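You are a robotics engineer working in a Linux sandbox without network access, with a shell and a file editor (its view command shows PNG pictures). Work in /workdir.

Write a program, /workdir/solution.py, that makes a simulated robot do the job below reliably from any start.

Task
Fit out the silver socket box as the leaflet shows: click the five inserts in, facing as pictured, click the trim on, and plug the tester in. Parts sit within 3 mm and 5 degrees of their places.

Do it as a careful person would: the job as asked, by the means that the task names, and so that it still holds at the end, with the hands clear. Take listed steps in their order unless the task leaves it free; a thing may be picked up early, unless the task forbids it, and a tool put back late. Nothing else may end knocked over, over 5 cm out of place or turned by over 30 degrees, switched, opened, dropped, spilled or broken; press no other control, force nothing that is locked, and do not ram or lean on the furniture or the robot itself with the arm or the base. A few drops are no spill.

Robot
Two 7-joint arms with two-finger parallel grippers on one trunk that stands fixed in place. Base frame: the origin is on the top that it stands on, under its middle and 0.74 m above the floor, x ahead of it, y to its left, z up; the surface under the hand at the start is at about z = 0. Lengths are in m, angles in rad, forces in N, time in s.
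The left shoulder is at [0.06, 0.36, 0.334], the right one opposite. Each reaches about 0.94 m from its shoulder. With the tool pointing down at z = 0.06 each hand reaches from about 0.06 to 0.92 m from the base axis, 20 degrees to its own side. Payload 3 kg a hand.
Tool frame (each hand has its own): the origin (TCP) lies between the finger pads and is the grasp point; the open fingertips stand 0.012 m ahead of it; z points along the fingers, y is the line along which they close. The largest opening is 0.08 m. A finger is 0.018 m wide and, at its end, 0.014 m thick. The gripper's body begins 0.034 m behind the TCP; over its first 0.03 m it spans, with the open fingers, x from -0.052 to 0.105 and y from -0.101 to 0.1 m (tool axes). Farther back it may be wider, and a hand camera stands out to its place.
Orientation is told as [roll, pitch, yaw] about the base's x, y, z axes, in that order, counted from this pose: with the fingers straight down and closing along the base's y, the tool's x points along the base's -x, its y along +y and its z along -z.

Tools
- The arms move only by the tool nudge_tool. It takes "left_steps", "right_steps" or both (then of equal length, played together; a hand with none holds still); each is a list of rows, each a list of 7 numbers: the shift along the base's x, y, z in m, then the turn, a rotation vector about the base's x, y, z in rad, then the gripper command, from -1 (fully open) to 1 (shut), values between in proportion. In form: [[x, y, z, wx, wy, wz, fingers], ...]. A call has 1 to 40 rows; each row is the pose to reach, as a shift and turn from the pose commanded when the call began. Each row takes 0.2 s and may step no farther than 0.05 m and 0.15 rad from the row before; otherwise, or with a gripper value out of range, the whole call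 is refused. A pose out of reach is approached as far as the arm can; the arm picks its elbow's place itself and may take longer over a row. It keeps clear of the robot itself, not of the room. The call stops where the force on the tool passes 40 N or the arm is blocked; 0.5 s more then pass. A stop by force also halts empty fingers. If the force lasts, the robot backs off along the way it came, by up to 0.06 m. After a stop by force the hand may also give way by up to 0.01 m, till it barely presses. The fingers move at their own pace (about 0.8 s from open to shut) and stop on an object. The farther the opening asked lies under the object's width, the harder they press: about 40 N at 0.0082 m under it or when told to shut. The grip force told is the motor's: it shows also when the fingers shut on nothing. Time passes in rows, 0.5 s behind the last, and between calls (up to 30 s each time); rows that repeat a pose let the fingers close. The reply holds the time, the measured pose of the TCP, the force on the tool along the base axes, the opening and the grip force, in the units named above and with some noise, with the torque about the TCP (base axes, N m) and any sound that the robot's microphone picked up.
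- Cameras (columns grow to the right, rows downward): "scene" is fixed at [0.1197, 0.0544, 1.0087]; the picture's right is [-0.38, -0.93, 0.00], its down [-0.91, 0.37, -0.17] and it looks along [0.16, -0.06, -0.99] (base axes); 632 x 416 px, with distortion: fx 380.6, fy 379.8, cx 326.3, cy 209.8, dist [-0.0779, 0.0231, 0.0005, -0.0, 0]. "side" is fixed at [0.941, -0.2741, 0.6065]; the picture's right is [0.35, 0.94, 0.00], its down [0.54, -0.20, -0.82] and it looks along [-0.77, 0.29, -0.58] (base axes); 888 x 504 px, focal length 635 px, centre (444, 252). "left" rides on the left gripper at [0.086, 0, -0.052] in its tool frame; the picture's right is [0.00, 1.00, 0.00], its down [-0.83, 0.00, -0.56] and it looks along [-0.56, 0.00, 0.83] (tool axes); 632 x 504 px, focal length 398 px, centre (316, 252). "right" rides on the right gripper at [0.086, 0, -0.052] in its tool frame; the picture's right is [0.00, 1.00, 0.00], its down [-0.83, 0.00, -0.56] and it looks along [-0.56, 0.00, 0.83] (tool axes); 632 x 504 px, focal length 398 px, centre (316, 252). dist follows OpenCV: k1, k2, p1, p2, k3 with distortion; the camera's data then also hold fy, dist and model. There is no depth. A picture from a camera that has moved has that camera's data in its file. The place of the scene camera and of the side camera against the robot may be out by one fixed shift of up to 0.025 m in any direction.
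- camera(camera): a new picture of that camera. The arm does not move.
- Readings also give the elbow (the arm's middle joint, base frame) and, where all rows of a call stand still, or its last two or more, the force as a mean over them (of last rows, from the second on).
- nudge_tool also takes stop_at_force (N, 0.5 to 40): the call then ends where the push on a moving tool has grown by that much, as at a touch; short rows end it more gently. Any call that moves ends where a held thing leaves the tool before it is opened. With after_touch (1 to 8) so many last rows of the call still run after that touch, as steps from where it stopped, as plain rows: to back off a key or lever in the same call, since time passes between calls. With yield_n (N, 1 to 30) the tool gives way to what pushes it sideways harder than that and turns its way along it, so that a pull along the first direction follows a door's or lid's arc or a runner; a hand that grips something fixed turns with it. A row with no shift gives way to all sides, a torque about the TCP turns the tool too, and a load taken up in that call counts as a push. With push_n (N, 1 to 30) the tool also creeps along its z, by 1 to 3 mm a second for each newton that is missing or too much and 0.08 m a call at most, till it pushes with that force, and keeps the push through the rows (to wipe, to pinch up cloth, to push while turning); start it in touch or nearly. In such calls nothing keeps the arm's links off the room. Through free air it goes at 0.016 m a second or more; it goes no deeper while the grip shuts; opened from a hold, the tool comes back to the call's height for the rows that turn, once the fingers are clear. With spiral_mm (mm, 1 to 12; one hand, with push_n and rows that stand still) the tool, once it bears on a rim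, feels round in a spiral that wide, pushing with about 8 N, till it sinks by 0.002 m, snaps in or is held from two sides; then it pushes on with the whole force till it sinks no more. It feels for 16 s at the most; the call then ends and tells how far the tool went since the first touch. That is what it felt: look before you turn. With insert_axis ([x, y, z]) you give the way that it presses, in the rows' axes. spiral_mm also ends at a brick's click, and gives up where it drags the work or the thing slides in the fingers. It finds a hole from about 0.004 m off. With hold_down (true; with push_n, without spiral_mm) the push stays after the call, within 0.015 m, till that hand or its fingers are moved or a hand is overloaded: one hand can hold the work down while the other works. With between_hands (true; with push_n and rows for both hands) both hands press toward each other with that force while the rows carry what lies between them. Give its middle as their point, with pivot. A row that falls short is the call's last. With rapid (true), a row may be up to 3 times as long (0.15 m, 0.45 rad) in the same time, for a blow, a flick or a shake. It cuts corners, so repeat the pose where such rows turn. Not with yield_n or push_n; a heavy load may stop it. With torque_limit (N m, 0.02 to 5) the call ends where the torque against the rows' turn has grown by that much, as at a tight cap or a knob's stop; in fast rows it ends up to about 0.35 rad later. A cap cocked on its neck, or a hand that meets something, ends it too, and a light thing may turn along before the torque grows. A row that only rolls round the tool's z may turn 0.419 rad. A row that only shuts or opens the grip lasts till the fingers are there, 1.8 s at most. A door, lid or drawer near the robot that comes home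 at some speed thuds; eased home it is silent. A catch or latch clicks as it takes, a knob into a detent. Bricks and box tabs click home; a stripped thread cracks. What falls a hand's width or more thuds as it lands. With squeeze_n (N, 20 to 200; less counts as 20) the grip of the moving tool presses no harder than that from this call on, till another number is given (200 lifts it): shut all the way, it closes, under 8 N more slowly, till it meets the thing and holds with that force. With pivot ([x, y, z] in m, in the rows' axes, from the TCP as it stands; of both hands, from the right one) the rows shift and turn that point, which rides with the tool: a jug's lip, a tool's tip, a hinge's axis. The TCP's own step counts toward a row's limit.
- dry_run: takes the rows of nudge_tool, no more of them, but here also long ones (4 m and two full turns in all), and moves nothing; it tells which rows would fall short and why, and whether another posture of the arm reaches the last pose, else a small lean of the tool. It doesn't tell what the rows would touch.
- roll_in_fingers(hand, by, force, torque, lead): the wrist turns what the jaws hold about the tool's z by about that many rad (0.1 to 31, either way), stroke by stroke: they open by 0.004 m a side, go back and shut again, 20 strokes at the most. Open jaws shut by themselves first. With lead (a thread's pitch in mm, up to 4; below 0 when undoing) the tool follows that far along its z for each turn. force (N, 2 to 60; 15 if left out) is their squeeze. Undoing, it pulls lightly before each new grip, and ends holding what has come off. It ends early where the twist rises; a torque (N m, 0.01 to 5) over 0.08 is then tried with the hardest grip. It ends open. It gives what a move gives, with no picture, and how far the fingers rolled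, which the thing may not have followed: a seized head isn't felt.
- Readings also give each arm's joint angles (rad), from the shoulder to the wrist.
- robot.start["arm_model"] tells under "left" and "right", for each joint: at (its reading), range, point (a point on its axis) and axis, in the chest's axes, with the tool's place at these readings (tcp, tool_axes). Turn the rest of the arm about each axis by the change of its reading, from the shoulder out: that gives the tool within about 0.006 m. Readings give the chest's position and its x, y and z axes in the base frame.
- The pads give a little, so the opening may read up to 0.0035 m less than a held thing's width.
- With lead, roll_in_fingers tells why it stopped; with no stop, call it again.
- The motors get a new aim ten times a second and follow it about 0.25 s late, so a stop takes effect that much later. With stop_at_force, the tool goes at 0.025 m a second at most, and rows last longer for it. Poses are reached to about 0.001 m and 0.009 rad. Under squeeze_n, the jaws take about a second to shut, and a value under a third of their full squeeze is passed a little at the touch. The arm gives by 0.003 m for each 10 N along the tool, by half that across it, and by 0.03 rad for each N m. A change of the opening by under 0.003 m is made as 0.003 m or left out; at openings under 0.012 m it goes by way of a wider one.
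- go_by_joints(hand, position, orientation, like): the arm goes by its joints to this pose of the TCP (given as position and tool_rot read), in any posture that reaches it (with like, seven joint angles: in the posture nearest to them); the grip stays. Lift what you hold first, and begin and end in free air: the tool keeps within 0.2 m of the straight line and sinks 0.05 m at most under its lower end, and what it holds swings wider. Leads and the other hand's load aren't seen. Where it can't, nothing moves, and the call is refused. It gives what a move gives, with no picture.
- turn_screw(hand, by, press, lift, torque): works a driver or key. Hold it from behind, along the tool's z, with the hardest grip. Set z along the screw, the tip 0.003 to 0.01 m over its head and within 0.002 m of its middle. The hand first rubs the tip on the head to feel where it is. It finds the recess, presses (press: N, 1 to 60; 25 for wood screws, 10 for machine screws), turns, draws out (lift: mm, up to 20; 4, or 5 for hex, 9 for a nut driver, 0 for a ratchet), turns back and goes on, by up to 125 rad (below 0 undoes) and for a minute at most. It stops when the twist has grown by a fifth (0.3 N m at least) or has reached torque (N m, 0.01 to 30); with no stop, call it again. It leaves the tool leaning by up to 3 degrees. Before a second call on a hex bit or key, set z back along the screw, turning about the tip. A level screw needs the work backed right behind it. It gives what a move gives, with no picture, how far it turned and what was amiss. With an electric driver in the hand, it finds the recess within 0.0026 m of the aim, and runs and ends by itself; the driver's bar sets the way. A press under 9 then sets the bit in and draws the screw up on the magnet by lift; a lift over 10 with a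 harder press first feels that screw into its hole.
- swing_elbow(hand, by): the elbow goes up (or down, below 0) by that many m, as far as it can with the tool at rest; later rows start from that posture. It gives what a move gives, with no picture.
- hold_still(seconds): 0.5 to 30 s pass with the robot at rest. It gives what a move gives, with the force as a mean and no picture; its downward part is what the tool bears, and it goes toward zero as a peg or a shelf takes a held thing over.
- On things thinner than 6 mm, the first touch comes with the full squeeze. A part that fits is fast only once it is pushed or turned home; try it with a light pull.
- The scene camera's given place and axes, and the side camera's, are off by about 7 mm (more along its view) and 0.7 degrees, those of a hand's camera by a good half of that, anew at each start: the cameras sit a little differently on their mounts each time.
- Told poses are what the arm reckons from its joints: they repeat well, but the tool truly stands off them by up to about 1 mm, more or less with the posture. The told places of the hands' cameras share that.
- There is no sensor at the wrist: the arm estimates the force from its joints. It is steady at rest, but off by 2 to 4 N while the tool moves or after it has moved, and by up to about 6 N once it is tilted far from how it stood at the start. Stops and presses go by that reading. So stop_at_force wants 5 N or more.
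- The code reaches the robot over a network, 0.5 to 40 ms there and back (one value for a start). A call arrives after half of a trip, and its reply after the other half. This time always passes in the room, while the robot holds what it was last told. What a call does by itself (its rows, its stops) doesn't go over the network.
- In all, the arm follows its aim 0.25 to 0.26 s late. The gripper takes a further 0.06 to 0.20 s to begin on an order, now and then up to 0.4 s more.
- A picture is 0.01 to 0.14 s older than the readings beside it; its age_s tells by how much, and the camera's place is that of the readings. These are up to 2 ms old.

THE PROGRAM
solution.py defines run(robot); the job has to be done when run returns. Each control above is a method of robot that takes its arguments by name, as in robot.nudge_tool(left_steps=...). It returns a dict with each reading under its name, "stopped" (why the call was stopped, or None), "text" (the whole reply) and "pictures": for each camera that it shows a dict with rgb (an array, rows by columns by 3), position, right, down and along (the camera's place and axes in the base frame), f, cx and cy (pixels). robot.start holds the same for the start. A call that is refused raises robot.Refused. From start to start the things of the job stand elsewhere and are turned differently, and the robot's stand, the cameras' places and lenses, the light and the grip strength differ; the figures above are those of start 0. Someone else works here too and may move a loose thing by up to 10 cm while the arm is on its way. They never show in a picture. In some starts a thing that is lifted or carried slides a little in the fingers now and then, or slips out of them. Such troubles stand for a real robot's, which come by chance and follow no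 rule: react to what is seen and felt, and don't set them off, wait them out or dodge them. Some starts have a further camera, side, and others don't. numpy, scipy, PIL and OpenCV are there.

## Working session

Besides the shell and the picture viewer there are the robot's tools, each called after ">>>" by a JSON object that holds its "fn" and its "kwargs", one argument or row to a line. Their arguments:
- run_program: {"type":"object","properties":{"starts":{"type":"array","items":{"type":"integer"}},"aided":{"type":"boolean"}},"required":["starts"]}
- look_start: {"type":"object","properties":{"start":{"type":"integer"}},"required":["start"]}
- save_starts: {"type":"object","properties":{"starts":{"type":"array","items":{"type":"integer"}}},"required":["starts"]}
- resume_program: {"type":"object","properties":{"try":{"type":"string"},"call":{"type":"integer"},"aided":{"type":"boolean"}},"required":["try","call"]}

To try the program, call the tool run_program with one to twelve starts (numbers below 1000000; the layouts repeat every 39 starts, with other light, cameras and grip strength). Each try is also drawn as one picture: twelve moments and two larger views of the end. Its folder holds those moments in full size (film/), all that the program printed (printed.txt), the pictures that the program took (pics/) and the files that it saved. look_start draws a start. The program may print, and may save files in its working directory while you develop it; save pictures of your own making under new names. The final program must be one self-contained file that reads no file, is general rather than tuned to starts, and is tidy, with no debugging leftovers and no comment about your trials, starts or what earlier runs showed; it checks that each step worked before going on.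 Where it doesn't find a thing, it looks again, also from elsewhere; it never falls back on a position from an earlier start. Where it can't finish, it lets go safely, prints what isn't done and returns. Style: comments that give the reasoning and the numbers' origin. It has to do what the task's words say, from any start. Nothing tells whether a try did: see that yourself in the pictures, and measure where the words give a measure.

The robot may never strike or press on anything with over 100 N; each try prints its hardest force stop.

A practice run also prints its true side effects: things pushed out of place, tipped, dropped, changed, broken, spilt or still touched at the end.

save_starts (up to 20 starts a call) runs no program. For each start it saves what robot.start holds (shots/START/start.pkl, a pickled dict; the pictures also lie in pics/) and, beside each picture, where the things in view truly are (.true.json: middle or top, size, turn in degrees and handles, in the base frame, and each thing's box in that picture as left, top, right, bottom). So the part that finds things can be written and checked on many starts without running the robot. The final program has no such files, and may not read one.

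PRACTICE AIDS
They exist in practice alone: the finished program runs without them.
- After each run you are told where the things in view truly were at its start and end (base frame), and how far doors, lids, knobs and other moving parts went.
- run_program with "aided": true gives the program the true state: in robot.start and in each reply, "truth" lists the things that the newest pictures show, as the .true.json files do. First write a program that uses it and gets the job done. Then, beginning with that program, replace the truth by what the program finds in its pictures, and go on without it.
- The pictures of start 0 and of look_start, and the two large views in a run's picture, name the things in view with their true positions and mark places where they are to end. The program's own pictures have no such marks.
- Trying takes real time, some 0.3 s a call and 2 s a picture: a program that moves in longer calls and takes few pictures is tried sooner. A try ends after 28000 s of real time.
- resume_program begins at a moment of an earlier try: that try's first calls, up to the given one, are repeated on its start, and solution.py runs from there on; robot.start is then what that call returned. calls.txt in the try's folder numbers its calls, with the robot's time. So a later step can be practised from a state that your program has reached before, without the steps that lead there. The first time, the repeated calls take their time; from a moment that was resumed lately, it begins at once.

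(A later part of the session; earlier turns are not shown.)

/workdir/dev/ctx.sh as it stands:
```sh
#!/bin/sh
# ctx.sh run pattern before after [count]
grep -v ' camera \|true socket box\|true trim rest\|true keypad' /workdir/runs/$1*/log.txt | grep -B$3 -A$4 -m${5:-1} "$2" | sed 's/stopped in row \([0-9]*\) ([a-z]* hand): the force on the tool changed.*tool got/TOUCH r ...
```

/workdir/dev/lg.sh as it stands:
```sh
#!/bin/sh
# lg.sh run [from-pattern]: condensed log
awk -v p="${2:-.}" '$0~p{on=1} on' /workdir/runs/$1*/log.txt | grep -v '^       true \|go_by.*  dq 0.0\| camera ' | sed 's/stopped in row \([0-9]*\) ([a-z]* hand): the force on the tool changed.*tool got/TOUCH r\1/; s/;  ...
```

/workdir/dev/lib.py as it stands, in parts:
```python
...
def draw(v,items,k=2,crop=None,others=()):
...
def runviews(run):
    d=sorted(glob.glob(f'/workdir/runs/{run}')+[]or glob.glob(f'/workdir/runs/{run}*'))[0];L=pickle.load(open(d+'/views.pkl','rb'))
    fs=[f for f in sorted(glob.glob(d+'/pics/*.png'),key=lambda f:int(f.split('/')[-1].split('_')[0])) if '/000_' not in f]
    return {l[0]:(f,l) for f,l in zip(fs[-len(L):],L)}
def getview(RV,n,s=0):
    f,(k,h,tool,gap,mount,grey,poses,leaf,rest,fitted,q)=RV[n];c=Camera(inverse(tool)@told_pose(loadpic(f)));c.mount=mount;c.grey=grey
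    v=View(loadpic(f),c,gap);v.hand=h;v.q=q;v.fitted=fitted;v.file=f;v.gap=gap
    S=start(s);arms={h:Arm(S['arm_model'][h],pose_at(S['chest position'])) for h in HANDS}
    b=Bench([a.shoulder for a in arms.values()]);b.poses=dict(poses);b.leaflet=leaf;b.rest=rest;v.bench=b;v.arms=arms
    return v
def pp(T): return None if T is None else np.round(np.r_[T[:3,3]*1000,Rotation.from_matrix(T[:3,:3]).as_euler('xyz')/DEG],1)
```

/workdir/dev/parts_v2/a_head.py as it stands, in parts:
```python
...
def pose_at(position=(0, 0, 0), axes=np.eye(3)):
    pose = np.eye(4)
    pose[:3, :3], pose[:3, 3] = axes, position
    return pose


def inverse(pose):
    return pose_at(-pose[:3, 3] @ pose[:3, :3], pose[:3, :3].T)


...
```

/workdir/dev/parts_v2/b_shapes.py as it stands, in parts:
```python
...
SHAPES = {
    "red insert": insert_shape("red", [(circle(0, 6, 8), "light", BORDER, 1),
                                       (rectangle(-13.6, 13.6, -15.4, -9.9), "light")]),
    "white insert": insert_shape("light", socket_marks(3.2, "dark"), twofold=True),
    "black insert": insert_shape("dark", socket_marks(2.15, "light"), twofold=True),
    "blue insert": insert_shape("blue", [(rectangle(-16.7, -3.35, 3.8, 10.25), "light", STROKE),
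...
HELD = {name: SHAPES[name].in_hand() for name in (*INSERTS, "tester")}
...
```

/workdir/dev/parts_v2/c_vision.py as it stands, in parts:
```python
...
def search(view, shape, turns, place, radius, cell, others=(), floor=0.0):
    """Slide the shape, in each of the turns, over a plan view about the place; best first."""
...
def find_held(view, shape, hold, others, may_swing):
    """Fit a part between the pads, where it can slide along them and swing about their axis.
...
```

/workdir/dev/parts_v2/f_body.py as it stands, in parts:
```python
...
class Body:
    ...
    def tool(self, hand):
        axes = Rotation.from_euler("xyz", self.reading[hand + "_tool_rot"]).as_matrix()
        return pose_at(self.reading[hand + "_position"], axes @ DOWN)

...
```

```bash
cd /workdir/dev; ./ctx.sh 035_start10 'has not clicked' 32 40 | cut -c1-150
```

```text
 true green network insert (0.3, -0.228, 0.057, -90.0, 4)
 #177 t376 nudge r [ 300.2 -229.7 72.5] [ -0.5 60.8 -90.5] F [0.6 0.6 1.7] gap 45.0 
 true green network insert (0.3, -0.228, 0.054, -90.0, 4)
 #178 t377 nudge r [ 299.9 -230.3 67.6] [ -0.3 61.1 -90.2] F [-1.4 -2.2 0.3] gap 45.0 TOUCH r7 
 true green network insert (0.3, -0.228, 0.049, -90.0, 3)
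 #179 t379 nudge r [ 300.2 -229.9 67.6] [ -0.5 60.7 -90.6] F [-1.4 -0.1 0.5] gap 53.0 
 #180 t382 nudge r [ 299.9 -282.1 97.3] [ -0.5 60.7 -90.6] F [-1.7 -1.2 0.8] gap 53.0 
 #181 t383 go_by r [ 367.5 -290.4 249.7] [ 29.9 33.6 -20.7] F [-2.3 0.7 1.5] gap 53.0 dq 0.00
 #182 t385 go_by r [ 370.4 -360.2 438.9] [ 0.1 -0.2 -0.1] F [-1.8 1.6 1.8] gap 53.0 dq 0.00
 #183 t387 go_by l [322.5 -21.7 294.4] [ 8.2 4.4 -47.1] F [ 0.3 -0.9 -0.3] gap 79.8 dq 0.02
 #184 t389 go_by l [ 299.4 -229. 131.1] [ 0. 0.2 -90.1] F [ 0.2 -1. -1.5] gap 79.8 dq 0.01
box_in [ 0. -0. -0.8 0. -0. 0. ] 
refit green insert 0.36 [ 299.7 -222. 47. -0. -6.1 -89.8] d[-0.1 6.9 16. -6.1 0. 0.2] 
refit green insert 0.93 [ 299.6 -228.4 48.2 -0.3 -3.5 -90. ] d[-0.1 0.4 2. -3.5 0.3 0. ] 
find_seated green insert 0.89 [ 299.7 -228.7 47.1 0. -0. -90.1] d[-0.1 0.1 16.1 -0. -0. -0. ] 
 #186 t391 nudge l [ 299.5 -228.7 130.7] [ 0. 0.1 -90.1] F [ 0. -1.1 -1.5] gap 52.8 
 #187 t392 nudge l [ 300. -229.1 106.7] [ 0. 0.1 -90.1] F [-0.7 -1. -0.5] gap 52.8 
 #188 t395 nudge l [ 299.8 -228.6 71. ] [ 0. 0.1 -90.1] F [-0.8 -1. 0.9] gap 52.8 
 #189 t397 nudge l [ 299.8 -228.6 70.8] [ 0. 0.1 -90.1] F [-0.8 -1.3 0.8] gap 43.9 
 true green network insert (0.3, -0.228, 0.048, -90.0, 3)
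 #190 t403 nudge l [ 299.7 -229.7 56.4] [ -0.1 -0.1 -89.9] F [-1.1 -3.2 3. ] gap 43.9 
 true green network insert (0.3, -0.229, 0.034, -90.0, 1)
 #191 t410 nudge l [ 299.4 -230.2 54.4] [ 0. 0. -89.8] F [ 0.7 -1.4 2.6] gap 43.9 TOUCH r28 
 true green network insert (0.3, -0.229, 0.031, -90.0, 0)
 #192 t416 nudge l [ 299.5 -229.7 54.4] [ 0. 0. -89.8] F [ 0.5 -1.4 2.3] gap 43.9 TOUCH r31 
 #193 t417 nudge l [ 299.5 -229.7 54.4] [ 0. -0.1 -89.9] F [ 0.3 -3.9 1.6] gap 43.9 
 #194 t418 nudge l [ 299.6 -229.7 54.8] [ 0. -0.2 -89.9] F [ 0.8 -4.5 1.4] gap 43.9 
 true green network insert (0.3, -0.229, 0.032, -90.0, 0)
 #195 t418 nudge l [ 299.6 -229.6 56.1] [ 0. -0.1 -89.9] F [ 0.8 -3.9 2. ] gap 43.9 
 true green network insert (0.3, -0.229, 0.033, -90.0, 0)
 #196 t420 nudge l [ 299.9 -229.6 57.3] [ 0. -0.2 -89.9] F [ 0.4 -3.8 1.4] gap 43.9 
 true green network insert (0.3, -0.229, 0.034, -90.0, 0)
TROUBLE it has not clicked in
 #197 t421 nudge l [ 299.9 -229.7 57.3] [ 0. -0.2 -89.9] F [ 1.2 -0.4 1.3] gap 53.0 
 true green network insert (0.3, -0.229, 0.032, -90.0, 0)
 #198 t424 nudge l [ 299.5 -228.6 117. ] [ 0. -0.2 -89.9] F [-0.2 -0.2 0. ] gap 53.0 
 #199 t426 go_by l [ 298.8 -130.2 231.6] [ 0. -0.2 -90. ] F [-0.4 -0.9 -0.6] gap 53.0 dq 0.02
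 #200 t429 go_by l [ 316.3 -212.2 251. ] [ 0. 29.4 44.9] F [0.9 0.4 1.7] gap 53.0 dq 0.03
 #201 t430 nudge l [ 316.4 -212.1 251. ] [ 0. 29.4 44.9] F [0.9 0.3 1.7] gap 80.1 
find green insert False 0.00 None 
refit green insert 0.96 [ 301.3 -228.2 29.1 3.9 2. -89.8] d[ 1.6 0.7 -1.9 2.1 -3.9 0.2] 
find_seated green insert 0.97 [ 299.9 -228.9 30.4 -0. 0. -90. ] d[ 0.2 -0. -0.6 0. 0. 0. ] 
 #203 t433 go_by l [ 332.7 -175.5 107.5] [ -2.8 6. -67.4] F [ 0.4 -0.8 0.8] gap 80.1 dq 0.01
 #204 t434 go_by l [ 299.8 -228.8 116.1] [ 0. 0.1 -90.2] F [ 0.7 -0.1 1. ] gap 80.1 dq 0.01
box_in [-0.3 0.2 -0.2 -0. -0. 0.1] 
refit green insert 0.86 [ 299.8 -229.9 31.2 0. 0. -90. ] d[ 0. -1. 0.2 0. -0. 0.1] 
refit green insert 0.86 [ 299.8 -229.9 31.2 0. 0. -90. ] d[-0.2 -1. 0.7 0. -0. 0.1] 
find_seated green insert 0.87 [ 299.8 -229.1 32.1 0. 0. -90. ] d[ 0. -0.2 1.1 0. -0. 0. ] 
 #206 t436 nudge l [ 299.9 -228.8 116. ] [ 0. 0. -90.] F [0.9 0. 1.1] gap 53.0 
 #207 t438 nudge l [ 299.6 -228.8 91.6] [ 0. 0. -89.9] F [-0.5 -1.5 1.6] gap 53.0 
 #208 t440 nudge l [ 298.9 -228.6 56.8] [ 0. 0. -90.] F [ 0.3 -1.6 0.5] gap 53.0 
 #209 t442 nudge l [ 299.1 -228.6 56.8] [ 0. 0. -90.] F [ 0.5 -1.8 0.6] gap 43.7 
 #210 t448 nudge l [ 299.5 -228.8 55.6] [ 0. 0. -90.] F [ 0.8 -2. 1. ] gap 43.7 TOUCH r28 HEARD snap 
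 true green network insert (0.3, -0.229, 0.031, -90.0, 0)
 #211 t449 nudge l [ 299.5 -228.8 55.6] [ 0. 0. -90.] F [ 0.6 -2. 0.6] gap 52.8 
 #212 t452 nudge l [ 299.4 -228.4 114.9] [ 0. 0. -90.] F [-0.2 0.2 -0.9] gap 52.8 
 #213 t453 go_by l [ 299.7 -225.1 119.7] [ 0.1 4.1 -90. ] F [-0.1 -0.5 -0.2] gap 52.8 dq 0.01
 #214 t454 nudge l [ 299.7 -225.1 119.7] [ 0.1 4.1 -90. ] F [-0.1 -0.6 -0.2] gap 79.8 
box_in [-0.1 -0.1 -0.4 0. -0. 0. ] 
refit green insert 0.93 [ 299.6 -229.8 30. 0. 0. -90.1] d[-0.1 -0.9 -1. 0. -0. -0. ] 
refit green insert 0.93 [ 299.6 -229.8 30. 0. 0. -90.1] d[-0.1 -0.7 -2.1 0. -0. -0. ] 
find_seated green insert 0.94 [ 299.7 -229.2 30.6 0. 0. -90. ] d[-0.1 -0.3 -0.4 0. -0. 0. ] 
===== trim
next_move trim left take [424.4 -11.9 26.1 180. 0. 76. ] goal [ 299.9 -124.9 46. 0. 0. 89.9] slack 0.003 open 0.074 
 #216 t457 go_by l [424.6 -11.4 100.9] [ 0.1 0. -104.2] F [-0.1 0. 0.4] gap 79.8 dq 0.03
refit trim 0.86 [421.4 -13.7 16.1 0. 0. 76.1] d[-3. -1.8 0. -0. 0.1 0. ] 
 #218 t458 nudge l [424.6 -11.6 100.9] [ 0.1 0.1 -104.2] F [-0.2 -0.1 0.4] gap 73.6 
 #219 t460 nudge l [421.2 -13.9 61.6] [ 0.1 0. -103.6] F [ 0.5 -0.6 1. ] gap 73.6 
 #220 t463 nudge l [421.3 -14. 25.5] [ -0.1 -0.4 -104.2] F [-0.5 -0.8 0.1] gap 73.6 
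find_held trim 0.69 d[-0.2 0.3 -0.2 0. -0. -0.2] 
 #222 t465 nudge l [421.5 -13.9 25.7] [ -0.2 -0.4 -104.2] F [-0.4 -0.8 -0.2] gap 56.9 
 #223 t473 nudge l [ 299.1 -124.3 82. ] [ 0. 0.1 -90.2] F [0.6 0.2 0.1] gap 56.9 
 true black trim frame (0.3, -0.125, 0.072, -90.0, 1)
```

```bash
cd /workdir/dev; ./lg.sh 035_start10 '===== green' | head -24 | cut -c1-150; grep -n 'true green' ../runs/035_start10/log.txt | head; grep -h find_held ../runs/03[25]*/log.txt | awk '{print}' | python -c "
import sys,re
for l in sys.stdin:
    d=[float(x) for x in re.search(r'd\[(.*)\]',l)[1].split()]
    if abs(d[4])>1: print(l.strip())
"; cat > u7.py <<'E'
from lib import *
RV=runviews('035_start5');T=pose_at([.3106,-.1603,.0178],Rotation.from_euler('xyz',[90,0,-45.9],degrees=True).as_matrix())
v=getview(RV,268);f=find_held(v,HELD['tester'],inverse(T)@v.tool,[],False);hold=inverse(f.pose)@v.tool
SHAPES['h']=HELD['tester']
ims=[draw(v,[('h',f.pose)],k=2,crop=640)]
v=getview(RV,272);ims.append(draw(v,[('h',v.tool@inverse(hold))],k=2,crop=640))
for sw in (False,True):
    f=find_held(v,HELD['tester'],hold,[],sw);print(f.score,pp(f.pose));ims.append(draw(v,[('h',f.pose)],k=2,crop=640))
cv2.imwrite('../v/a.png',np.vstack([np.hstack(ims[:2]),np.hstack(ims[2:])]))
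E
python u7.py
```

```text
===== green insert
next_move green insert right take [ 210.4 240.6 37.2 -179.9 -65. -165. ] goal [ 299.8 -228.9 31. 0. 0. -90.1] slack 0.018000000000000002 open 0.061 (8
refit green insert 0.91 [206.6 240.5 19. 0. -0.1 15. ] d[-1.2 0.6 0.1 0.1 -0.1 -0.1] 
 #167 t350 nudge r [274.4 252.9 68.1] [ 0. 64.9 15. ] F [-2.3 1.7 0.9] gap 60.6 
 #168 t353 nudge r [239.1 249.3 51.9] [-0.6 65.1 14.5] F [0.4 2.1 1.6] gap 60.6 
 #169 t356 nudge r [210.1 240.8 37.9] [ 0.2 64.8 15.2] F [-1.1 2.3 2.7] gap 60.6 
find_held green insert 0.82 d[-0.5 0.5 1. -0. 0. 0. ] 
 #171 t358 nudge r [210.3 240.8 37.9] [ 0.2 64.8 15.1] F [-1.1 2.4 2.7] gap 45.0 
 #172 t366 nudge r [ 298.4 -232.4 106.7] [ 0.4 65. -89.5] F [-2.2 -1.2 0. ] gap 45.0 
find_held green insert 0.89 d[-1. -0.5 2.4 -0. 4.1 0. ] 
box_in [ 0.2 0.7 -0.3 -0.1 -0. 0. ] 
 #174 t368 nudge r [ 300. -231.6 84.7] [ -0.6 60.8 -90.7] F [-1.5 -1. 1.5] gap 45.0 
find_held green insert 0.89 d[ 0. 0. -0. -0. 0. -0.] 
box_in [ 0.2 0.9 -0.5 -0. -0. -0. ] 
 #176 t371 nudge r [ 300.1 -229.8 76.1] [ -0.5 60.9 -90.4] F [1.9 1.9 1.5] gap 45.0 TOUCH r11 
 #177 t376 nudge r [ 300.2 -229.7 72.5] [ -0.5 60.8 -90.5] F [0.6 0.6 1.7] gap 45.0 
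 #178 t377 nudge r [ 299.9 -230.3 67.6] [ -0.3 61.1 -90.2] F [-1.4 -2.2 0.3] gap 45.0 TOUCH r7 
 #179 t379 nudge r [ 300.2 -229.9 67.6] [ -0.5 60.7 -90.6] F [-1.4 -0.1 0.5] gap 53.0 
 #180 t382 nudge r [ 299.9 -282.1 97.3] [ -0.5 60.7 -90.6] F [-1.7 -1.2 0.8] gap 53.0 
box_in [ 0. -0. -0.8 0. -0. 0. ] 
refit green insert 0.36 [ 299.7 -222. 47. -0. -6.1 -89.8] d[-0.1 6.9 16. -6.1 0. 0.2] 
refit green insert 0.93 [ 299.6 -228.4 48.2 -0.3 -3.5 -90. ] d[-0.1 0.4 2. -3.5 0.3 0. ] 
find_seated green insert 0.89 [ 299.7 -228.7 47.1 0. -0. -90.1] d[-0.1 0.1 16.1 -0. -0. -0. ] 
 #186 t391 nudge l [ 299.5 -228.7 130.7] [ 0. 0.1 -90.1] F [ 0. -1.1 -1.5] gap 52.8 
6:       true green network insert (0.207, 0.241, 0.019, 15.0, 0)
323:       true green network insert (0.207, 0.24, 0.019, 15.0, 0)
325:       true green network insert (0.298, -0.229, 0.088, -90.0, 0)
330:       true green network insert (0.3, -0.23, 0.066, -90.0, 4)
335:       true green network insert (0.3, -0.228, 0.057, -90.0, 4)
337:       true green network insert (0.3, -0.228, 0.054, -90.0, 4)
339:       true green network insert (0.3, -0.228, 0.049, -90.0, 3)
355:       true green network insert (0.3, -0.228, 0.048, -90.0, 3)
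357:       true green network insert (0.3, -0.229, 0.034, -90.0, 1)
359:       true green network insert (0.3, -0.229, 0.031, -90.0, 0)
find_held tester 0.92 d[ 1.1 -0.7  0.7 -0.  -1.4  0. ] (0.5s)
find_held tester 0.84 d[ 0.6 -0.6 -1.5 -0.  -4.2 -0. ] (0.4s)
find_held green insert 0.89 d[-1.  -0.5  2.4 -0.   4.1  0. ] (0.5s)
find_held red insert 0.84 d[ 3.6  0.4  9.4  0.   3.7 -0. ] (0.9s)
find_held tester 0.76 d[ 2.6  0.7  5.1 -0.   6.8  0. ] (0.5s)
find_held tester 0.72 d[-2.3 -1.2  2.8  0.   3.9 -0. ] (0.6s)
find_held tester 0.85 d[ 0.9 -1.2 -0.6  0.  -5.8 -0. ] (0.5s)
find_held tester 0.72 d[-1.7  0.1  2.6  0.   3.6 -0. ] (0.5s)
find_held green insert 0.85 d[ 2.3  0.1  5.5  0.   3.3 -0. ] (0.7s)
0.6429956723106174 [249.6 225.4 105.7  -0.3   0.1 -89.6]
0.716483346653771 [247.9 225.3 101.8  -3.8   0.1 -89.6]
```

View /workdir/v/a.png

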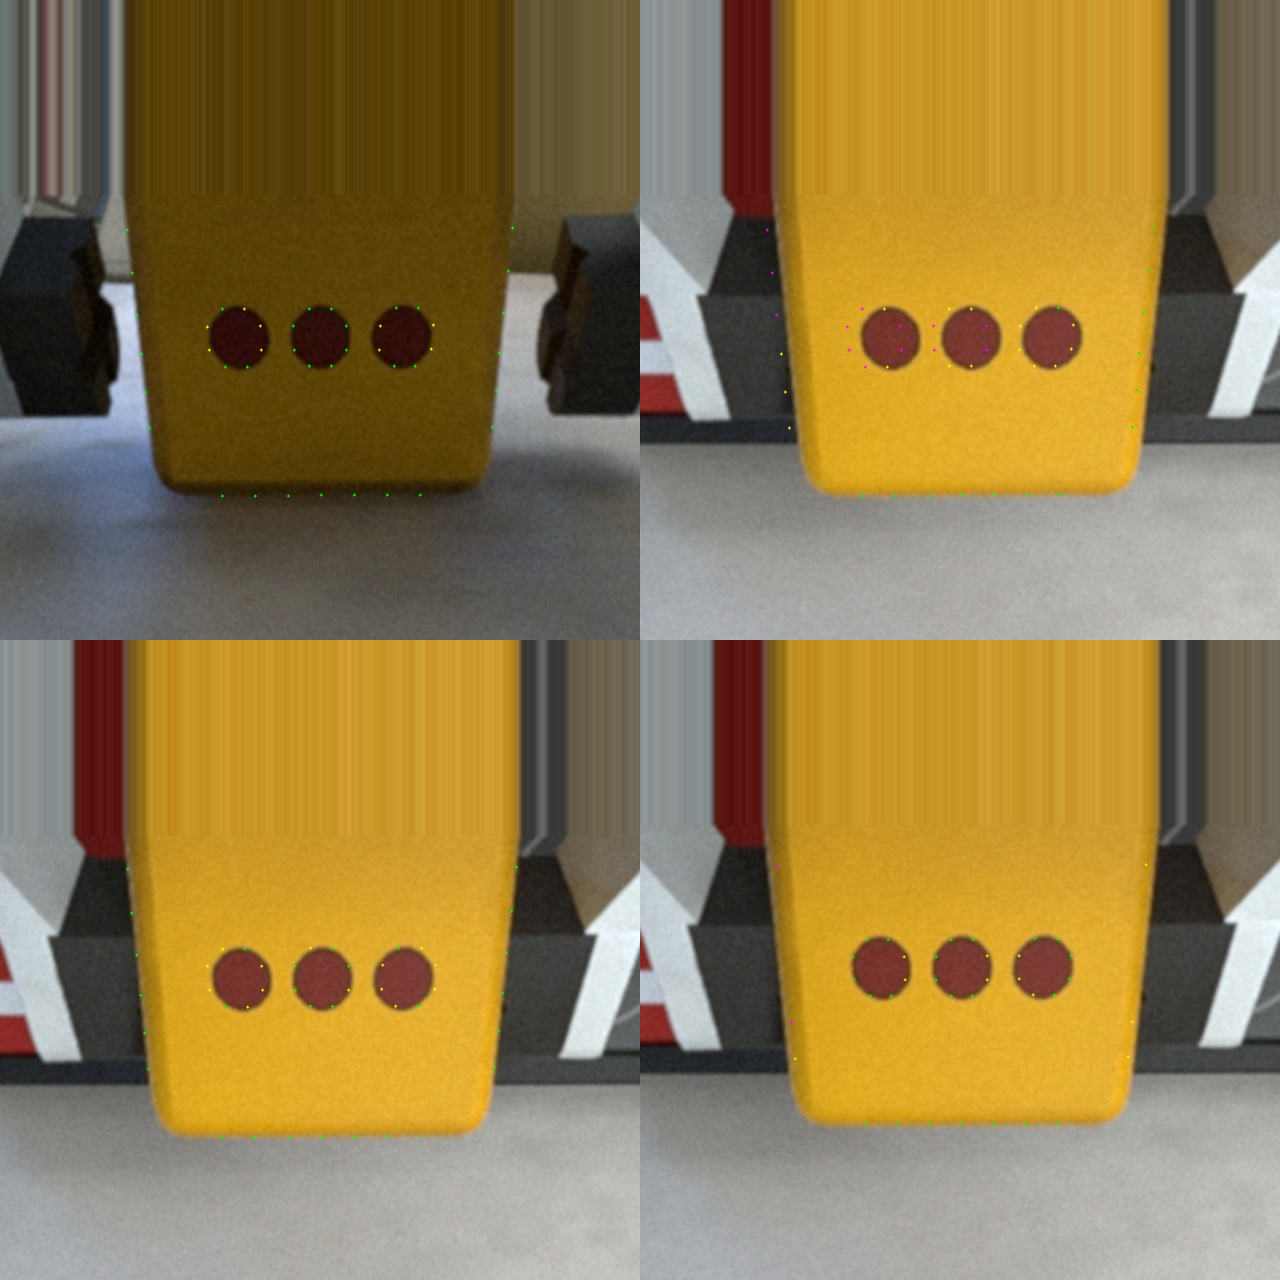

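```bash
cd /workdir; ls dev dev/parts; wc -l dev/parts/*; ls runs 2>/dev/null | tail -30; ls
```

```text
dev:
all.py
all2.sh
base0.py
blk.py
blk2.py
build.sh
cal0.pkl
common.py
ctx.sh
debug.py
dims.py
e1.py
ed.py
exp1.py
exp2.py
exp_head.py
exp_tilt.py
held.py
kin0.py
lg.sh
lib.py
mkres.py
mont.py
o.txt
o1.txt
o2.txt
parts
parts_v1
parts_v2
plot.py
probe.py
reg.py
res.py
sn1.py
survey_prog.py
t1.py
t10.py
t11.py
t12.py
t2.py
t3.py
t4.py
t5.py
t6.py
t7.py
t8.py
t9.py
u1.py
u2.py
u3.py
u4.py
u5.py
u6.py
u7.py
u8.py
v1.py
v2.py
v3.py
v4.py
why.py
why2.py
why3.py
why4.py
why5.py

dev/parts:
a_head.py
b_shapes.py
c_vision.py
d_arm.py
e_plan.py
f_body.py
g_job.py
   128 dev/parts/a_head.py
   234 dev/parts/b_shapes.py
   498 dev/parts/c_vision.py
   131 dev/parts/d_arm.py
   466 dev/parts/e_plan.py
   111 dev/parts/f_body.py
   475 dev/parts/g_job.py
  2043 total
027_start12
028_start12
029_start12
029_start13
029_start14
029_start22
029_start23
029_start24
029_start5
029_start6
030_start24
031_start24
032_start12
032_start13
032_start24
032_start5
033_start0
034_start0
035_start10
035_start11
035_start12
035_start15
035_start16
035_start18
035_start21
035_start25
035_start27
035_start5
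035_start8
035_start9
__pycache__
dev
pics
runs
shots
solution.py
start0
v
```

```bash
cd /workdir/dev; cat parts/a_head.py parts/b_shapes.py
```

```text
"""Fit out the socket box: five inserts, the trim frame, then the tester.

Every thing is known by its shape and is found by fitting that shape to the edges in the hand
cameras' pictures. A planner picks hand, grip and path against a model of the arms and of what
was seen. Each step is checked by sight and touch and is repeated where it did not take.

Poses are 4 x 4 matrices in the base frame; lengths are in m unless they are multiplied by MM.
"""
import copy
import itertools
from collections import namedtuple

import cv2
import numpy as np
from scipy.spatial.transform import Rotation

MM = 0.001
DEG = np.pi / 180
X, Y, Z = np.eye(3)
HANDS = ("left", "right")
SIDE = {"left": 1, "right": -1}
# The tool's axes at roll = pitch = yaw = 0, and the hand camera's place and view in them.
DOWN = np.diag([-1.0, 1.0, -1.0])
CAMERA_AT = np.array([0.086, 0, -0.052])
CAMERA_ALONG = np.array([-0.5625, 0, 0.8268])


# ---------------------------------------------------------------------------------- geometry

def turn(vector):
    return Rotation.from_rotvec(vector).as_matrix()


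def turn_vector(matrix):
    return Rotation.from_matrix(matrix).as_rotvec()


def unit(v):
    return v / np.maximum(np.linalg.norm(v, axis=-1, keepdims=True), 1e-12)


def pose_at(position=(0, 0, 0), axes=np.eye(3)):
    pose = np.eye(4)
    pose[:3, :3], pose[:3, 3] = axes, position
    return pose


def inverse(pose):
    return pose_at(-pose[:3, 3] @ pose[:3, :3], pose[:3, :3].T)


def shifted(pose, shift):
    return pose_at(pose[:3, 3] + shift, pose[:3, :3])


def backed(tool, distance):
    """The tool pose drawn back along its fingers."""
    return shifted(tool, -distance * tool[:3, 2])


def transform(pose, points):
    """Points (n x 3) under one pose or under a stack of poses."""
    return points @ np.swapaxes(pose[..., :3, :3], -1, -2) + pose[..., None, :3, 3]


def offset(start, end):
    """Shift and rotation vector, in base axes, that take one pose to another."""
    return np.r_[end[:3, 3] - start[:3, 3], turn_vector(end[:3, :3] @ start[:3, :3].T)]


def stepped(pose, step):
    return pose_at(pose[:3, 3] + step[:3], turn(step[3:]) @ pose[:3, :3])


def near(a, b, distance, angle):
    step = offset(a, b)
    return np.linalg.norm(step[:3]) <= distance and np.linalg.norm(step[3:]) <= angle


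def line(start, step, count):
    """Evenly spaced poses from just after start to start + step."""
    steps = np.outer(np.arange(1, count + 1) / count, step)
    poses = np.tile(start, (count, 1, 1))
    poses[:, :3, :3] = turn(steps[:, 3:]) @ start[:3, :3]
    poses[:, :3, 3] += steps[:, :3]
    return poses


def grid(*axes):
    return np.array(list(itertools.product(*axes)), float)


class Solids:
    """A set of cuboids, each given as (pose, low corner, high corner) and maybe a padding."""

    def __init__(self, cuboids):
        self.cuboids = [(*cuboid, 0)[:4] for cuboid in cuboids]
        self.axes = np.array([p[:3, :3] for p, *_ in self.cuboids]).reshape(-1, 3, 3)
        self.middle = np.array([p[:3, 3] @ p[:3, :3] + np.add(lo, hi) / 2
                                for p, lo, hi, _ in self.cuboids]).reshape(-1, 1, 3)
        self.half = np.array([np.subtract(hi, lo) / 2
                              for _, lo, hi, _ in self.cuboids]).reshape(-1, 1, 3)
        self.padding = np.array([cuboid[3] for cuboid in self.cuboids])

    def distance(self, points):
        """Signed distance from each point to the nearest cuboid."""
        flat = points.reshape(-1, 3).T
        nearest = np.full(flat.shape[1], np.inf)
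        for axes, middle, half, padding in zip(self.axes, self.middle, self.half, self.padding):
            beyond = np.abs(axes.T @ flat - middle.T) - half.T
            outside = np.sqrt((np.maximum(beyond, 0) ** 2).sum(0))
            nearest = np.minimum(nearest, outside + np.minimum(beyond.max(0), 0) - padding)
        return nearest.reshape(points.shape[:-1])

    def near(self, point, radius):
        """Only the cuboids within the radius of the point."""
        beyond = np.abs(point @ self.axes - self.middle[:, 0]) - self.half[:, 0]
        return Solids(itertools.compress(self.cuboids, beyond.max(1) < radius + self.padding))

    def hide(self, points, eye):
        """Which points have a cuboid between them and the eye (the slab test)."""
        start = points @ self.axes - self.middle
        way = (eye - points) @ self.axes + 1e-12
        a, b = (-self.half - start) / way, (self.half - start) / way
        enter, leave = np.minimum(a, b).max(-1), np.maximum(a, b).min(-1)
        return ((enter < leave) & (leave > 0) & (enter < 1)).any(0)


# ------------------------------------------------------------------------------------ shapes
# Sizes are the parts' own, in mm. Each part's axes are those of the leaflet's view from above:
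# x to the right, y away from the reader, z up.

# For each colour, the mix of red, green and blue that drops where an area of that colour ends.
# The mixes for hues add up to nothing, so shadows on the grey bench leave no edge in them.
CHANNELS = {"light": (0.33, 0.33, 0.33), "dark": (-0.33, -0.33, -0.33), "red": (1, -0.5, -0.5),
            "green": (-0.7, 1, -0.3), "blue": (-0.7, -0.3, 1), "yellow": (0.6, 0.4, -1),
            "wood": (0.8, 0.2, -1), "any": (0.33, 0.33, 0.33)}
COLOURS = list(CHANNELS)
MIXES = np.array(list(CHANNELS.values()), np.float32)
ANY = COLOURS.index("any")      # for edges that may rise or drop, as on bare metal
# Hue and its tolerance (degrees), and the saturation from which on the colour is certain.
HUES = {"red": (0, 18, 0.4), "green": (140, 35, 0.35), "blue": (222, 20, 0.5),
        "yellow": (43, 12, 0.66), "wood": (32, 12, 0.3)}

# An OUTLINE shows only where the surface turns away from the camera; a BORDER parts two colours
# on one face; a STROKE is a thin printed line.
OUTLINE, BORDER, STROKE = range(3)
EDGE = np.dtype([("point", float, 3), ("along", float, 3), ("face", float, 3),
                 ("other", float, 3), ("radius", float), ("colour", int), ("kind", int),
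                 ("detail", bool)])
PATCH = np.dtype([("point", float, 3), ("face", float, 3), ("colour", int)])


def rectangle(x0, x1, y0, y1):
    return np.array([[x0, y0], [x1, y0], [x1, y1], [x0, y1]], float)


def circle(x, y, radius):
    count = int(np.clip(2 * radius, 8, 24))
    angles = np.arange(count) * 2 * np.pi / count
    return [x, y] + radius / np.cos(np.pi / count) * np.c_[np.cos(angles), np.sin(angles)]


class Shape:
    """A thing as cuboids (its bulk) and as sample points of its edges and colours (its look)."""

    def __init__(self, colour, spacing=4, ups=(Z,), twofold=True):
        self.colour, self.spacing = colour, spacing
        self.ups = ups                  # the own axes that can point up when it lies at rest
        self.twofold = twofold          # it is the same after half a turn about its z
        self.cuboids = []
        self.edges, self.patches = np.zeros(0, EDGE), np.zeros(0, PATCH)

    def edge(self, a, b, face, other, colour, kind=OUTLINE, radius=0.0, detail=False):
        a, b = np.array(a, float), np.array(b, float)
        count = max(1, int(np.linalg.norm(b - a) / self.spacing))
        self.edges = np.append(self.edges, np.array(
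            [((a + (b - a) * k / (count + 1)) * MM, unit(b - a), face, other, radius * MM,
              COLOURS.index(colour), kind, detail) for k in range(1, count + 1)], EDGE))

    def paint(self, points, face, colour):
        self.patches = np.append(self.patches, np.array(
            [(p * MM, face, COLOURS.index(colour)) for p in points], PATCH))

    def bulk(self, low, high):
        self.cuboids.append((np.multiply(low, MM), np.multiply(high, MM)))

    def walls(self, corners, bottom, top, colour, radius=0.0):
        """The outline of an upright prism; corners run anticlockwise, or clockwise for a hole."""
        normals = unit(np.cross(np.c_[np.roll(corners, -1, 0) - corners, np.zeros(4)], Z))
        for k, (a, b) in enumerate(zip(corners, np.roll(corners, -1, 0))):
            self.edge([*a, top], [*b, top], Z, normals[k], colour, radius=radius)
            self.edge([*a, bottom], [*b, bottom], -Z, normals[k], colour, radius=radius)
            if np.cross(normals[k - 1], normals[k])[2] > 0:
                self.edge([*a, bottom], [*a, top], normals[k - 1], normals[k], colour,
                          radius=radius)

    def block(self, low, high, colour, radius=0.0):
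        self.bulk(low, high)
        a, b = np.add(low, radius), np.subtract(high, radius)
        self.walls(rectangle(a[0], b[0], a[1], b[1]), a[2], b[2], colour, radius)
        counts = np.maximum(1, np.subtract(high, low) // 8).astype(int)
        spans = [lo + (hi - lo) * (np.arange(n) + 0.5) / n for lo, hi, n in zip(low, high, counts)]
        for axis in range(3):
            for sign, level in ((-1, low[axis]), (1, high[axis])):
                points = grid(*spans[:axis], [level], *spans[axis + 1:])
                self.paint(points, sign * np.eye(3)[axis], colour)

    def mark(self, corners, level, colour, kind=BORDER, proud=0.25):
        """Something printed on, or cut into, the top face."""
        level += proud
        for a, b in zip(corners, np.roll(corners, -1, 0)):
            outward = unit(np.cross([*(b - a), 0], Z))
            self.edge([*a, level], [*b, level], Z, outward, colour, kind, detail=True)
        if kind == BORDER:
            covered = [p["face"][2] > 0 and cv2.pointPolygonTest(
                corners.astype(np.float32), tuple(p["point"][:2] / MM), True) > -1
                for p in self.patches]
            self.patches = self.patches[~np.array(covered, bool)]

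    def in_hand(self):
        """The same shape on any ground and in the hand's shadow, where white looks grey."""
        shape = copy.deepcopy(self)
        shape.edges["colour"][shape.edges["kind"] == OUTLINE] = ANY
        shape.patches["colour"][shape.patches["colour"] == COLOURS.index("light")] = ANY
        return shape

    def placed(self, pose, grow=0.0):
        return [(pose, low - grow, high + grow) for low, high in self.cuboids]

    def corners(self):
        return np.vstack([grid(*zip(low, high)) for low, high in self.cuboids])

    def resting(self, place, axes, floor=0.0):
        """The pose with these axes whose lowest corner is on the floor."""
        return pose_at([*place[:2], floor - (self.corners() @ axes[2]).min()], axes)


def insert_shape(colour, marks, twofold=False):
    shape = Shape(colour, ups=(Z, X, -X, Y, -Y, -Z), twofold=twofold)
    shape.block((-22.5, -22.5, 10.9), (22.5, 22.5, 19), colour, radius=0.8)
    shape.block((-20.35, -20.35, -19), (20.35, 20.35, 10.9), "dark", radius=0.8)
    for corners, *look in marks:
        shape.mark(corners, 19, *look)
    return shape


def tester_shape():
    shape = Shape("yellow", ups=(Y, X, -Z))
    shape.block((-19.8, -17.8, -18.1), (19.8, 17.8, 17.55), "yellow", radius=4)
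    for x in (-9.5, 9.5):
        shape.bulk((x - 2, -2, -37.5), (x + 2, 2, -17.5))
        for side, front in itertools.product((X, -X), (Y, -Y)):
            shape.edge((x, 0, -38), (x, 0, -17.5), side, front, "any", radius=2, detail=True)
        # Where the tips end tells best how the tester leans, so they count threefold.
        for side in (X, -X, Y, -Y) * 3:
            tip, along = np.array([x, 0, -35.5]), np.cross(side, Z)
            shape.edge(tip - along, tip + along, -Z, side, "any", radius=2, detail=True)
    for x in (-9, 0, 9):
        shape.mark(circle(x, 0, 3), 17.5, "dark")
    return shape


PITCH = 52          # from bay to bay
BAYS = PITCH * np.arange(-2, 3)


def trim_shape(creases=False):
    """From very close, the creases between its top and the windows' walls show too."""
    shape = Shape("dark", spacing=8)
    shape.walls(rectangle(-135.2, 135.2, -28.7, 28.7), -3.8, 3.8, "dark")
    for x in BAYS:
        window = rectangle(x - 23.1, x + 23.1, -23.1, 23.1)
        shape.walls(window[::-1], -3.8, 3.8, "dark")
        if creases:
            shape.mark(window, 3.8, "any", proud=0)
    for y in (-26.1, 26.1):
        shape.bulk((-136, y - 2.9, -4), (136, y + 2.9, 4))
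        shape.paint(grid(np.linspace(-130, 130, 16), [y], [4]), Z, "dark")
    for x0, x1 in zip(np.r_[-136, BAYS + 23.2], np.r_[BAYS - 23.2, 136]):
        shape.bulk((x0, -23.2, -4), (x1, 23.2, 4))
        shape.paint(grid([(x0 + x1) / 2], [-12, 0, 12], [4]), Z, "dark")
    return shape


def box_shape():
    """Its origin is the middle of its top face."""
    shape = Shape("light")
    shape.bulk((-146, -30.5, -42), (146, 30.5, 0))
    shape.bulk((-170, -12, -42), (170, 12, -36))
    for x in BAYS:
        shape.mark(rectangle(x - 20.75, x + 20.75, -20.75, 20.75), 0, "dark", proud=0)
    shape.paint(grid(np.linspace(-130, 130, 11), [-25, 25], [0]), Z, "light")
    shape.paint(grid(BAYS, [-8, 0, 8], [0]), Z, "dark")
    return shape


def stand_shape():
    shape = Shape("wood", spacing=5)
    shape.block((-30, -26, -12.5), (30, 26, 12.5), "wood")
    shape.mark(rectangle(-30, 30, -4.5, 4.5), 12.5, "dark", proud=0)
    return shape


def socket_marks(hole, ring):
    return [(circle(-9.5, 0, hole), "dark"), (circle(9.5, 0, hole), "dark"),
            (circle(0, 0, 18.15), ring, STROKE)]


INSERTS = ("red insert", "white insert", "black insert", "blue insert", "green insert")
PARTS = (*INSERTS, "trim", "tester")    # in the leaflet's order
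SHAPES = {
    "red insert": insert_shape("red", [(circle(0, 6, 8), "light", BORDER, 1),
                                       (rectangle(-13.6, 13.6, -15.4, -9.9), "light")]),
    "white insert": insert_shape("light", socket_marks(3.2, "dark"), twofold=True),
    "black insert": insert_shape("dark", socket_marks(2.15, "light"), twofold=True),
    "blue insert": insert_shape("blue", [(rectangle(-16.7, -3.35, 3.8, 10.25), "light", STROKE),
                                         (rectangle(3.35, 16.7, 3.8, 10.25), "light", STROKE),
                                         (rectangle(-4.4, 4.4, -10.85, -7.35), "light", STROKE)]),
    "green insert": insert_shape("green", [
        (rectangle(-14.1, 14.1, 9.8, 17.3), "light"),
        (np.array([[-7.1, 2.7], [-7.1, -9], [-3.1, -9], [-3.1, -13.2], [3.1, -13.2],
                   [3.1, -9], [7.1, -9], [7.1, 2.7]]), "dark")]),
    "tester": tester_shape(), "trim": trim_shape(), "box": box_shape(), "stand": stand_shape()}


def fitted_box(count):
    """The box together with the face plates of its first so many inserts."""
    shape = box_shape()
    for name, x in zip(INSERTS[:count], BAYS):
        shape.bulk((x - 22.5, -22.5, 0), (x + 22.5, 22.5, 8))
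        for key in ("edges", "patches"):
            own, added = getattr(shape, key), getattr(SHAPES[name], key).copy()
            added["point"] += np.multiply((x, 0, -11), MM)
            covered = np.abs(own["point"][:, :2] / MM - (x, 0)).max(1) < 22.5
            setattr(shape, key, np.append(own[~covered], added[added["point"][:, 2] > 0]))
    return shape


# How the parts look in the hand. Only the trim is darker than whatever it is carried over.
HELD = {name: SHAPES[name].in_hand() for name in (*INSERTS, "tester")}
HELD["trim"] = trim_shape(creases=True)
# How far each part goes into or onto its seat, and its points that have to find the way in.
DEPTH = {**dict.fromkeys(INSERTS, 30 * MM), "trim": 8 * MM, "tester": 20 * MM}
LEADING = {**dict.fromkeys(INSERTS, MM * grid((-20, 20), (-20, 20), [-19])),
           "trim": MM * grid((-104, 104), [0], [-4]), "tester": MM * grid((-9.5, 9.5), [0], [-37.5])}
BOX_TOP = 42 * MM
REST_TOP = 12 * MM              # of the wooden rest on which the trim is laid out
FACE_TOP = BOX_TOP + 8 * MM     # face plates and trim are equally thick and lie on the box
FACING = turn(-90 * DEG * Z)    # the leaflet's axes for a reader who stands where the robot does

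# The leaflet is an A3 board that leans back at 62 degrees. It is located, as an obstacle, by its
# step numbers and drawings: mm to the right of its middle and up from its foot.
LEAN = turn(62 * DEG * X)
INK = MM * np.array(
    [(x, 259, 0) for x in (-190, -110, -53, -30, 50, 106, 130, 187)]
    + [(x, 204, 0) for x in (-157, -77, 82, 163)]
    + [(x, 126, 0) for x in (-190, -132, -110, -29, 29)]
    + [(-157, 66, 0), (4, 69, 0), (61, 77, 0), (86, 73, 0), (111, 68, 0)]
    + [(x, 67, 0) for x in (141, 166, 191)]) @ LEAN.T
```

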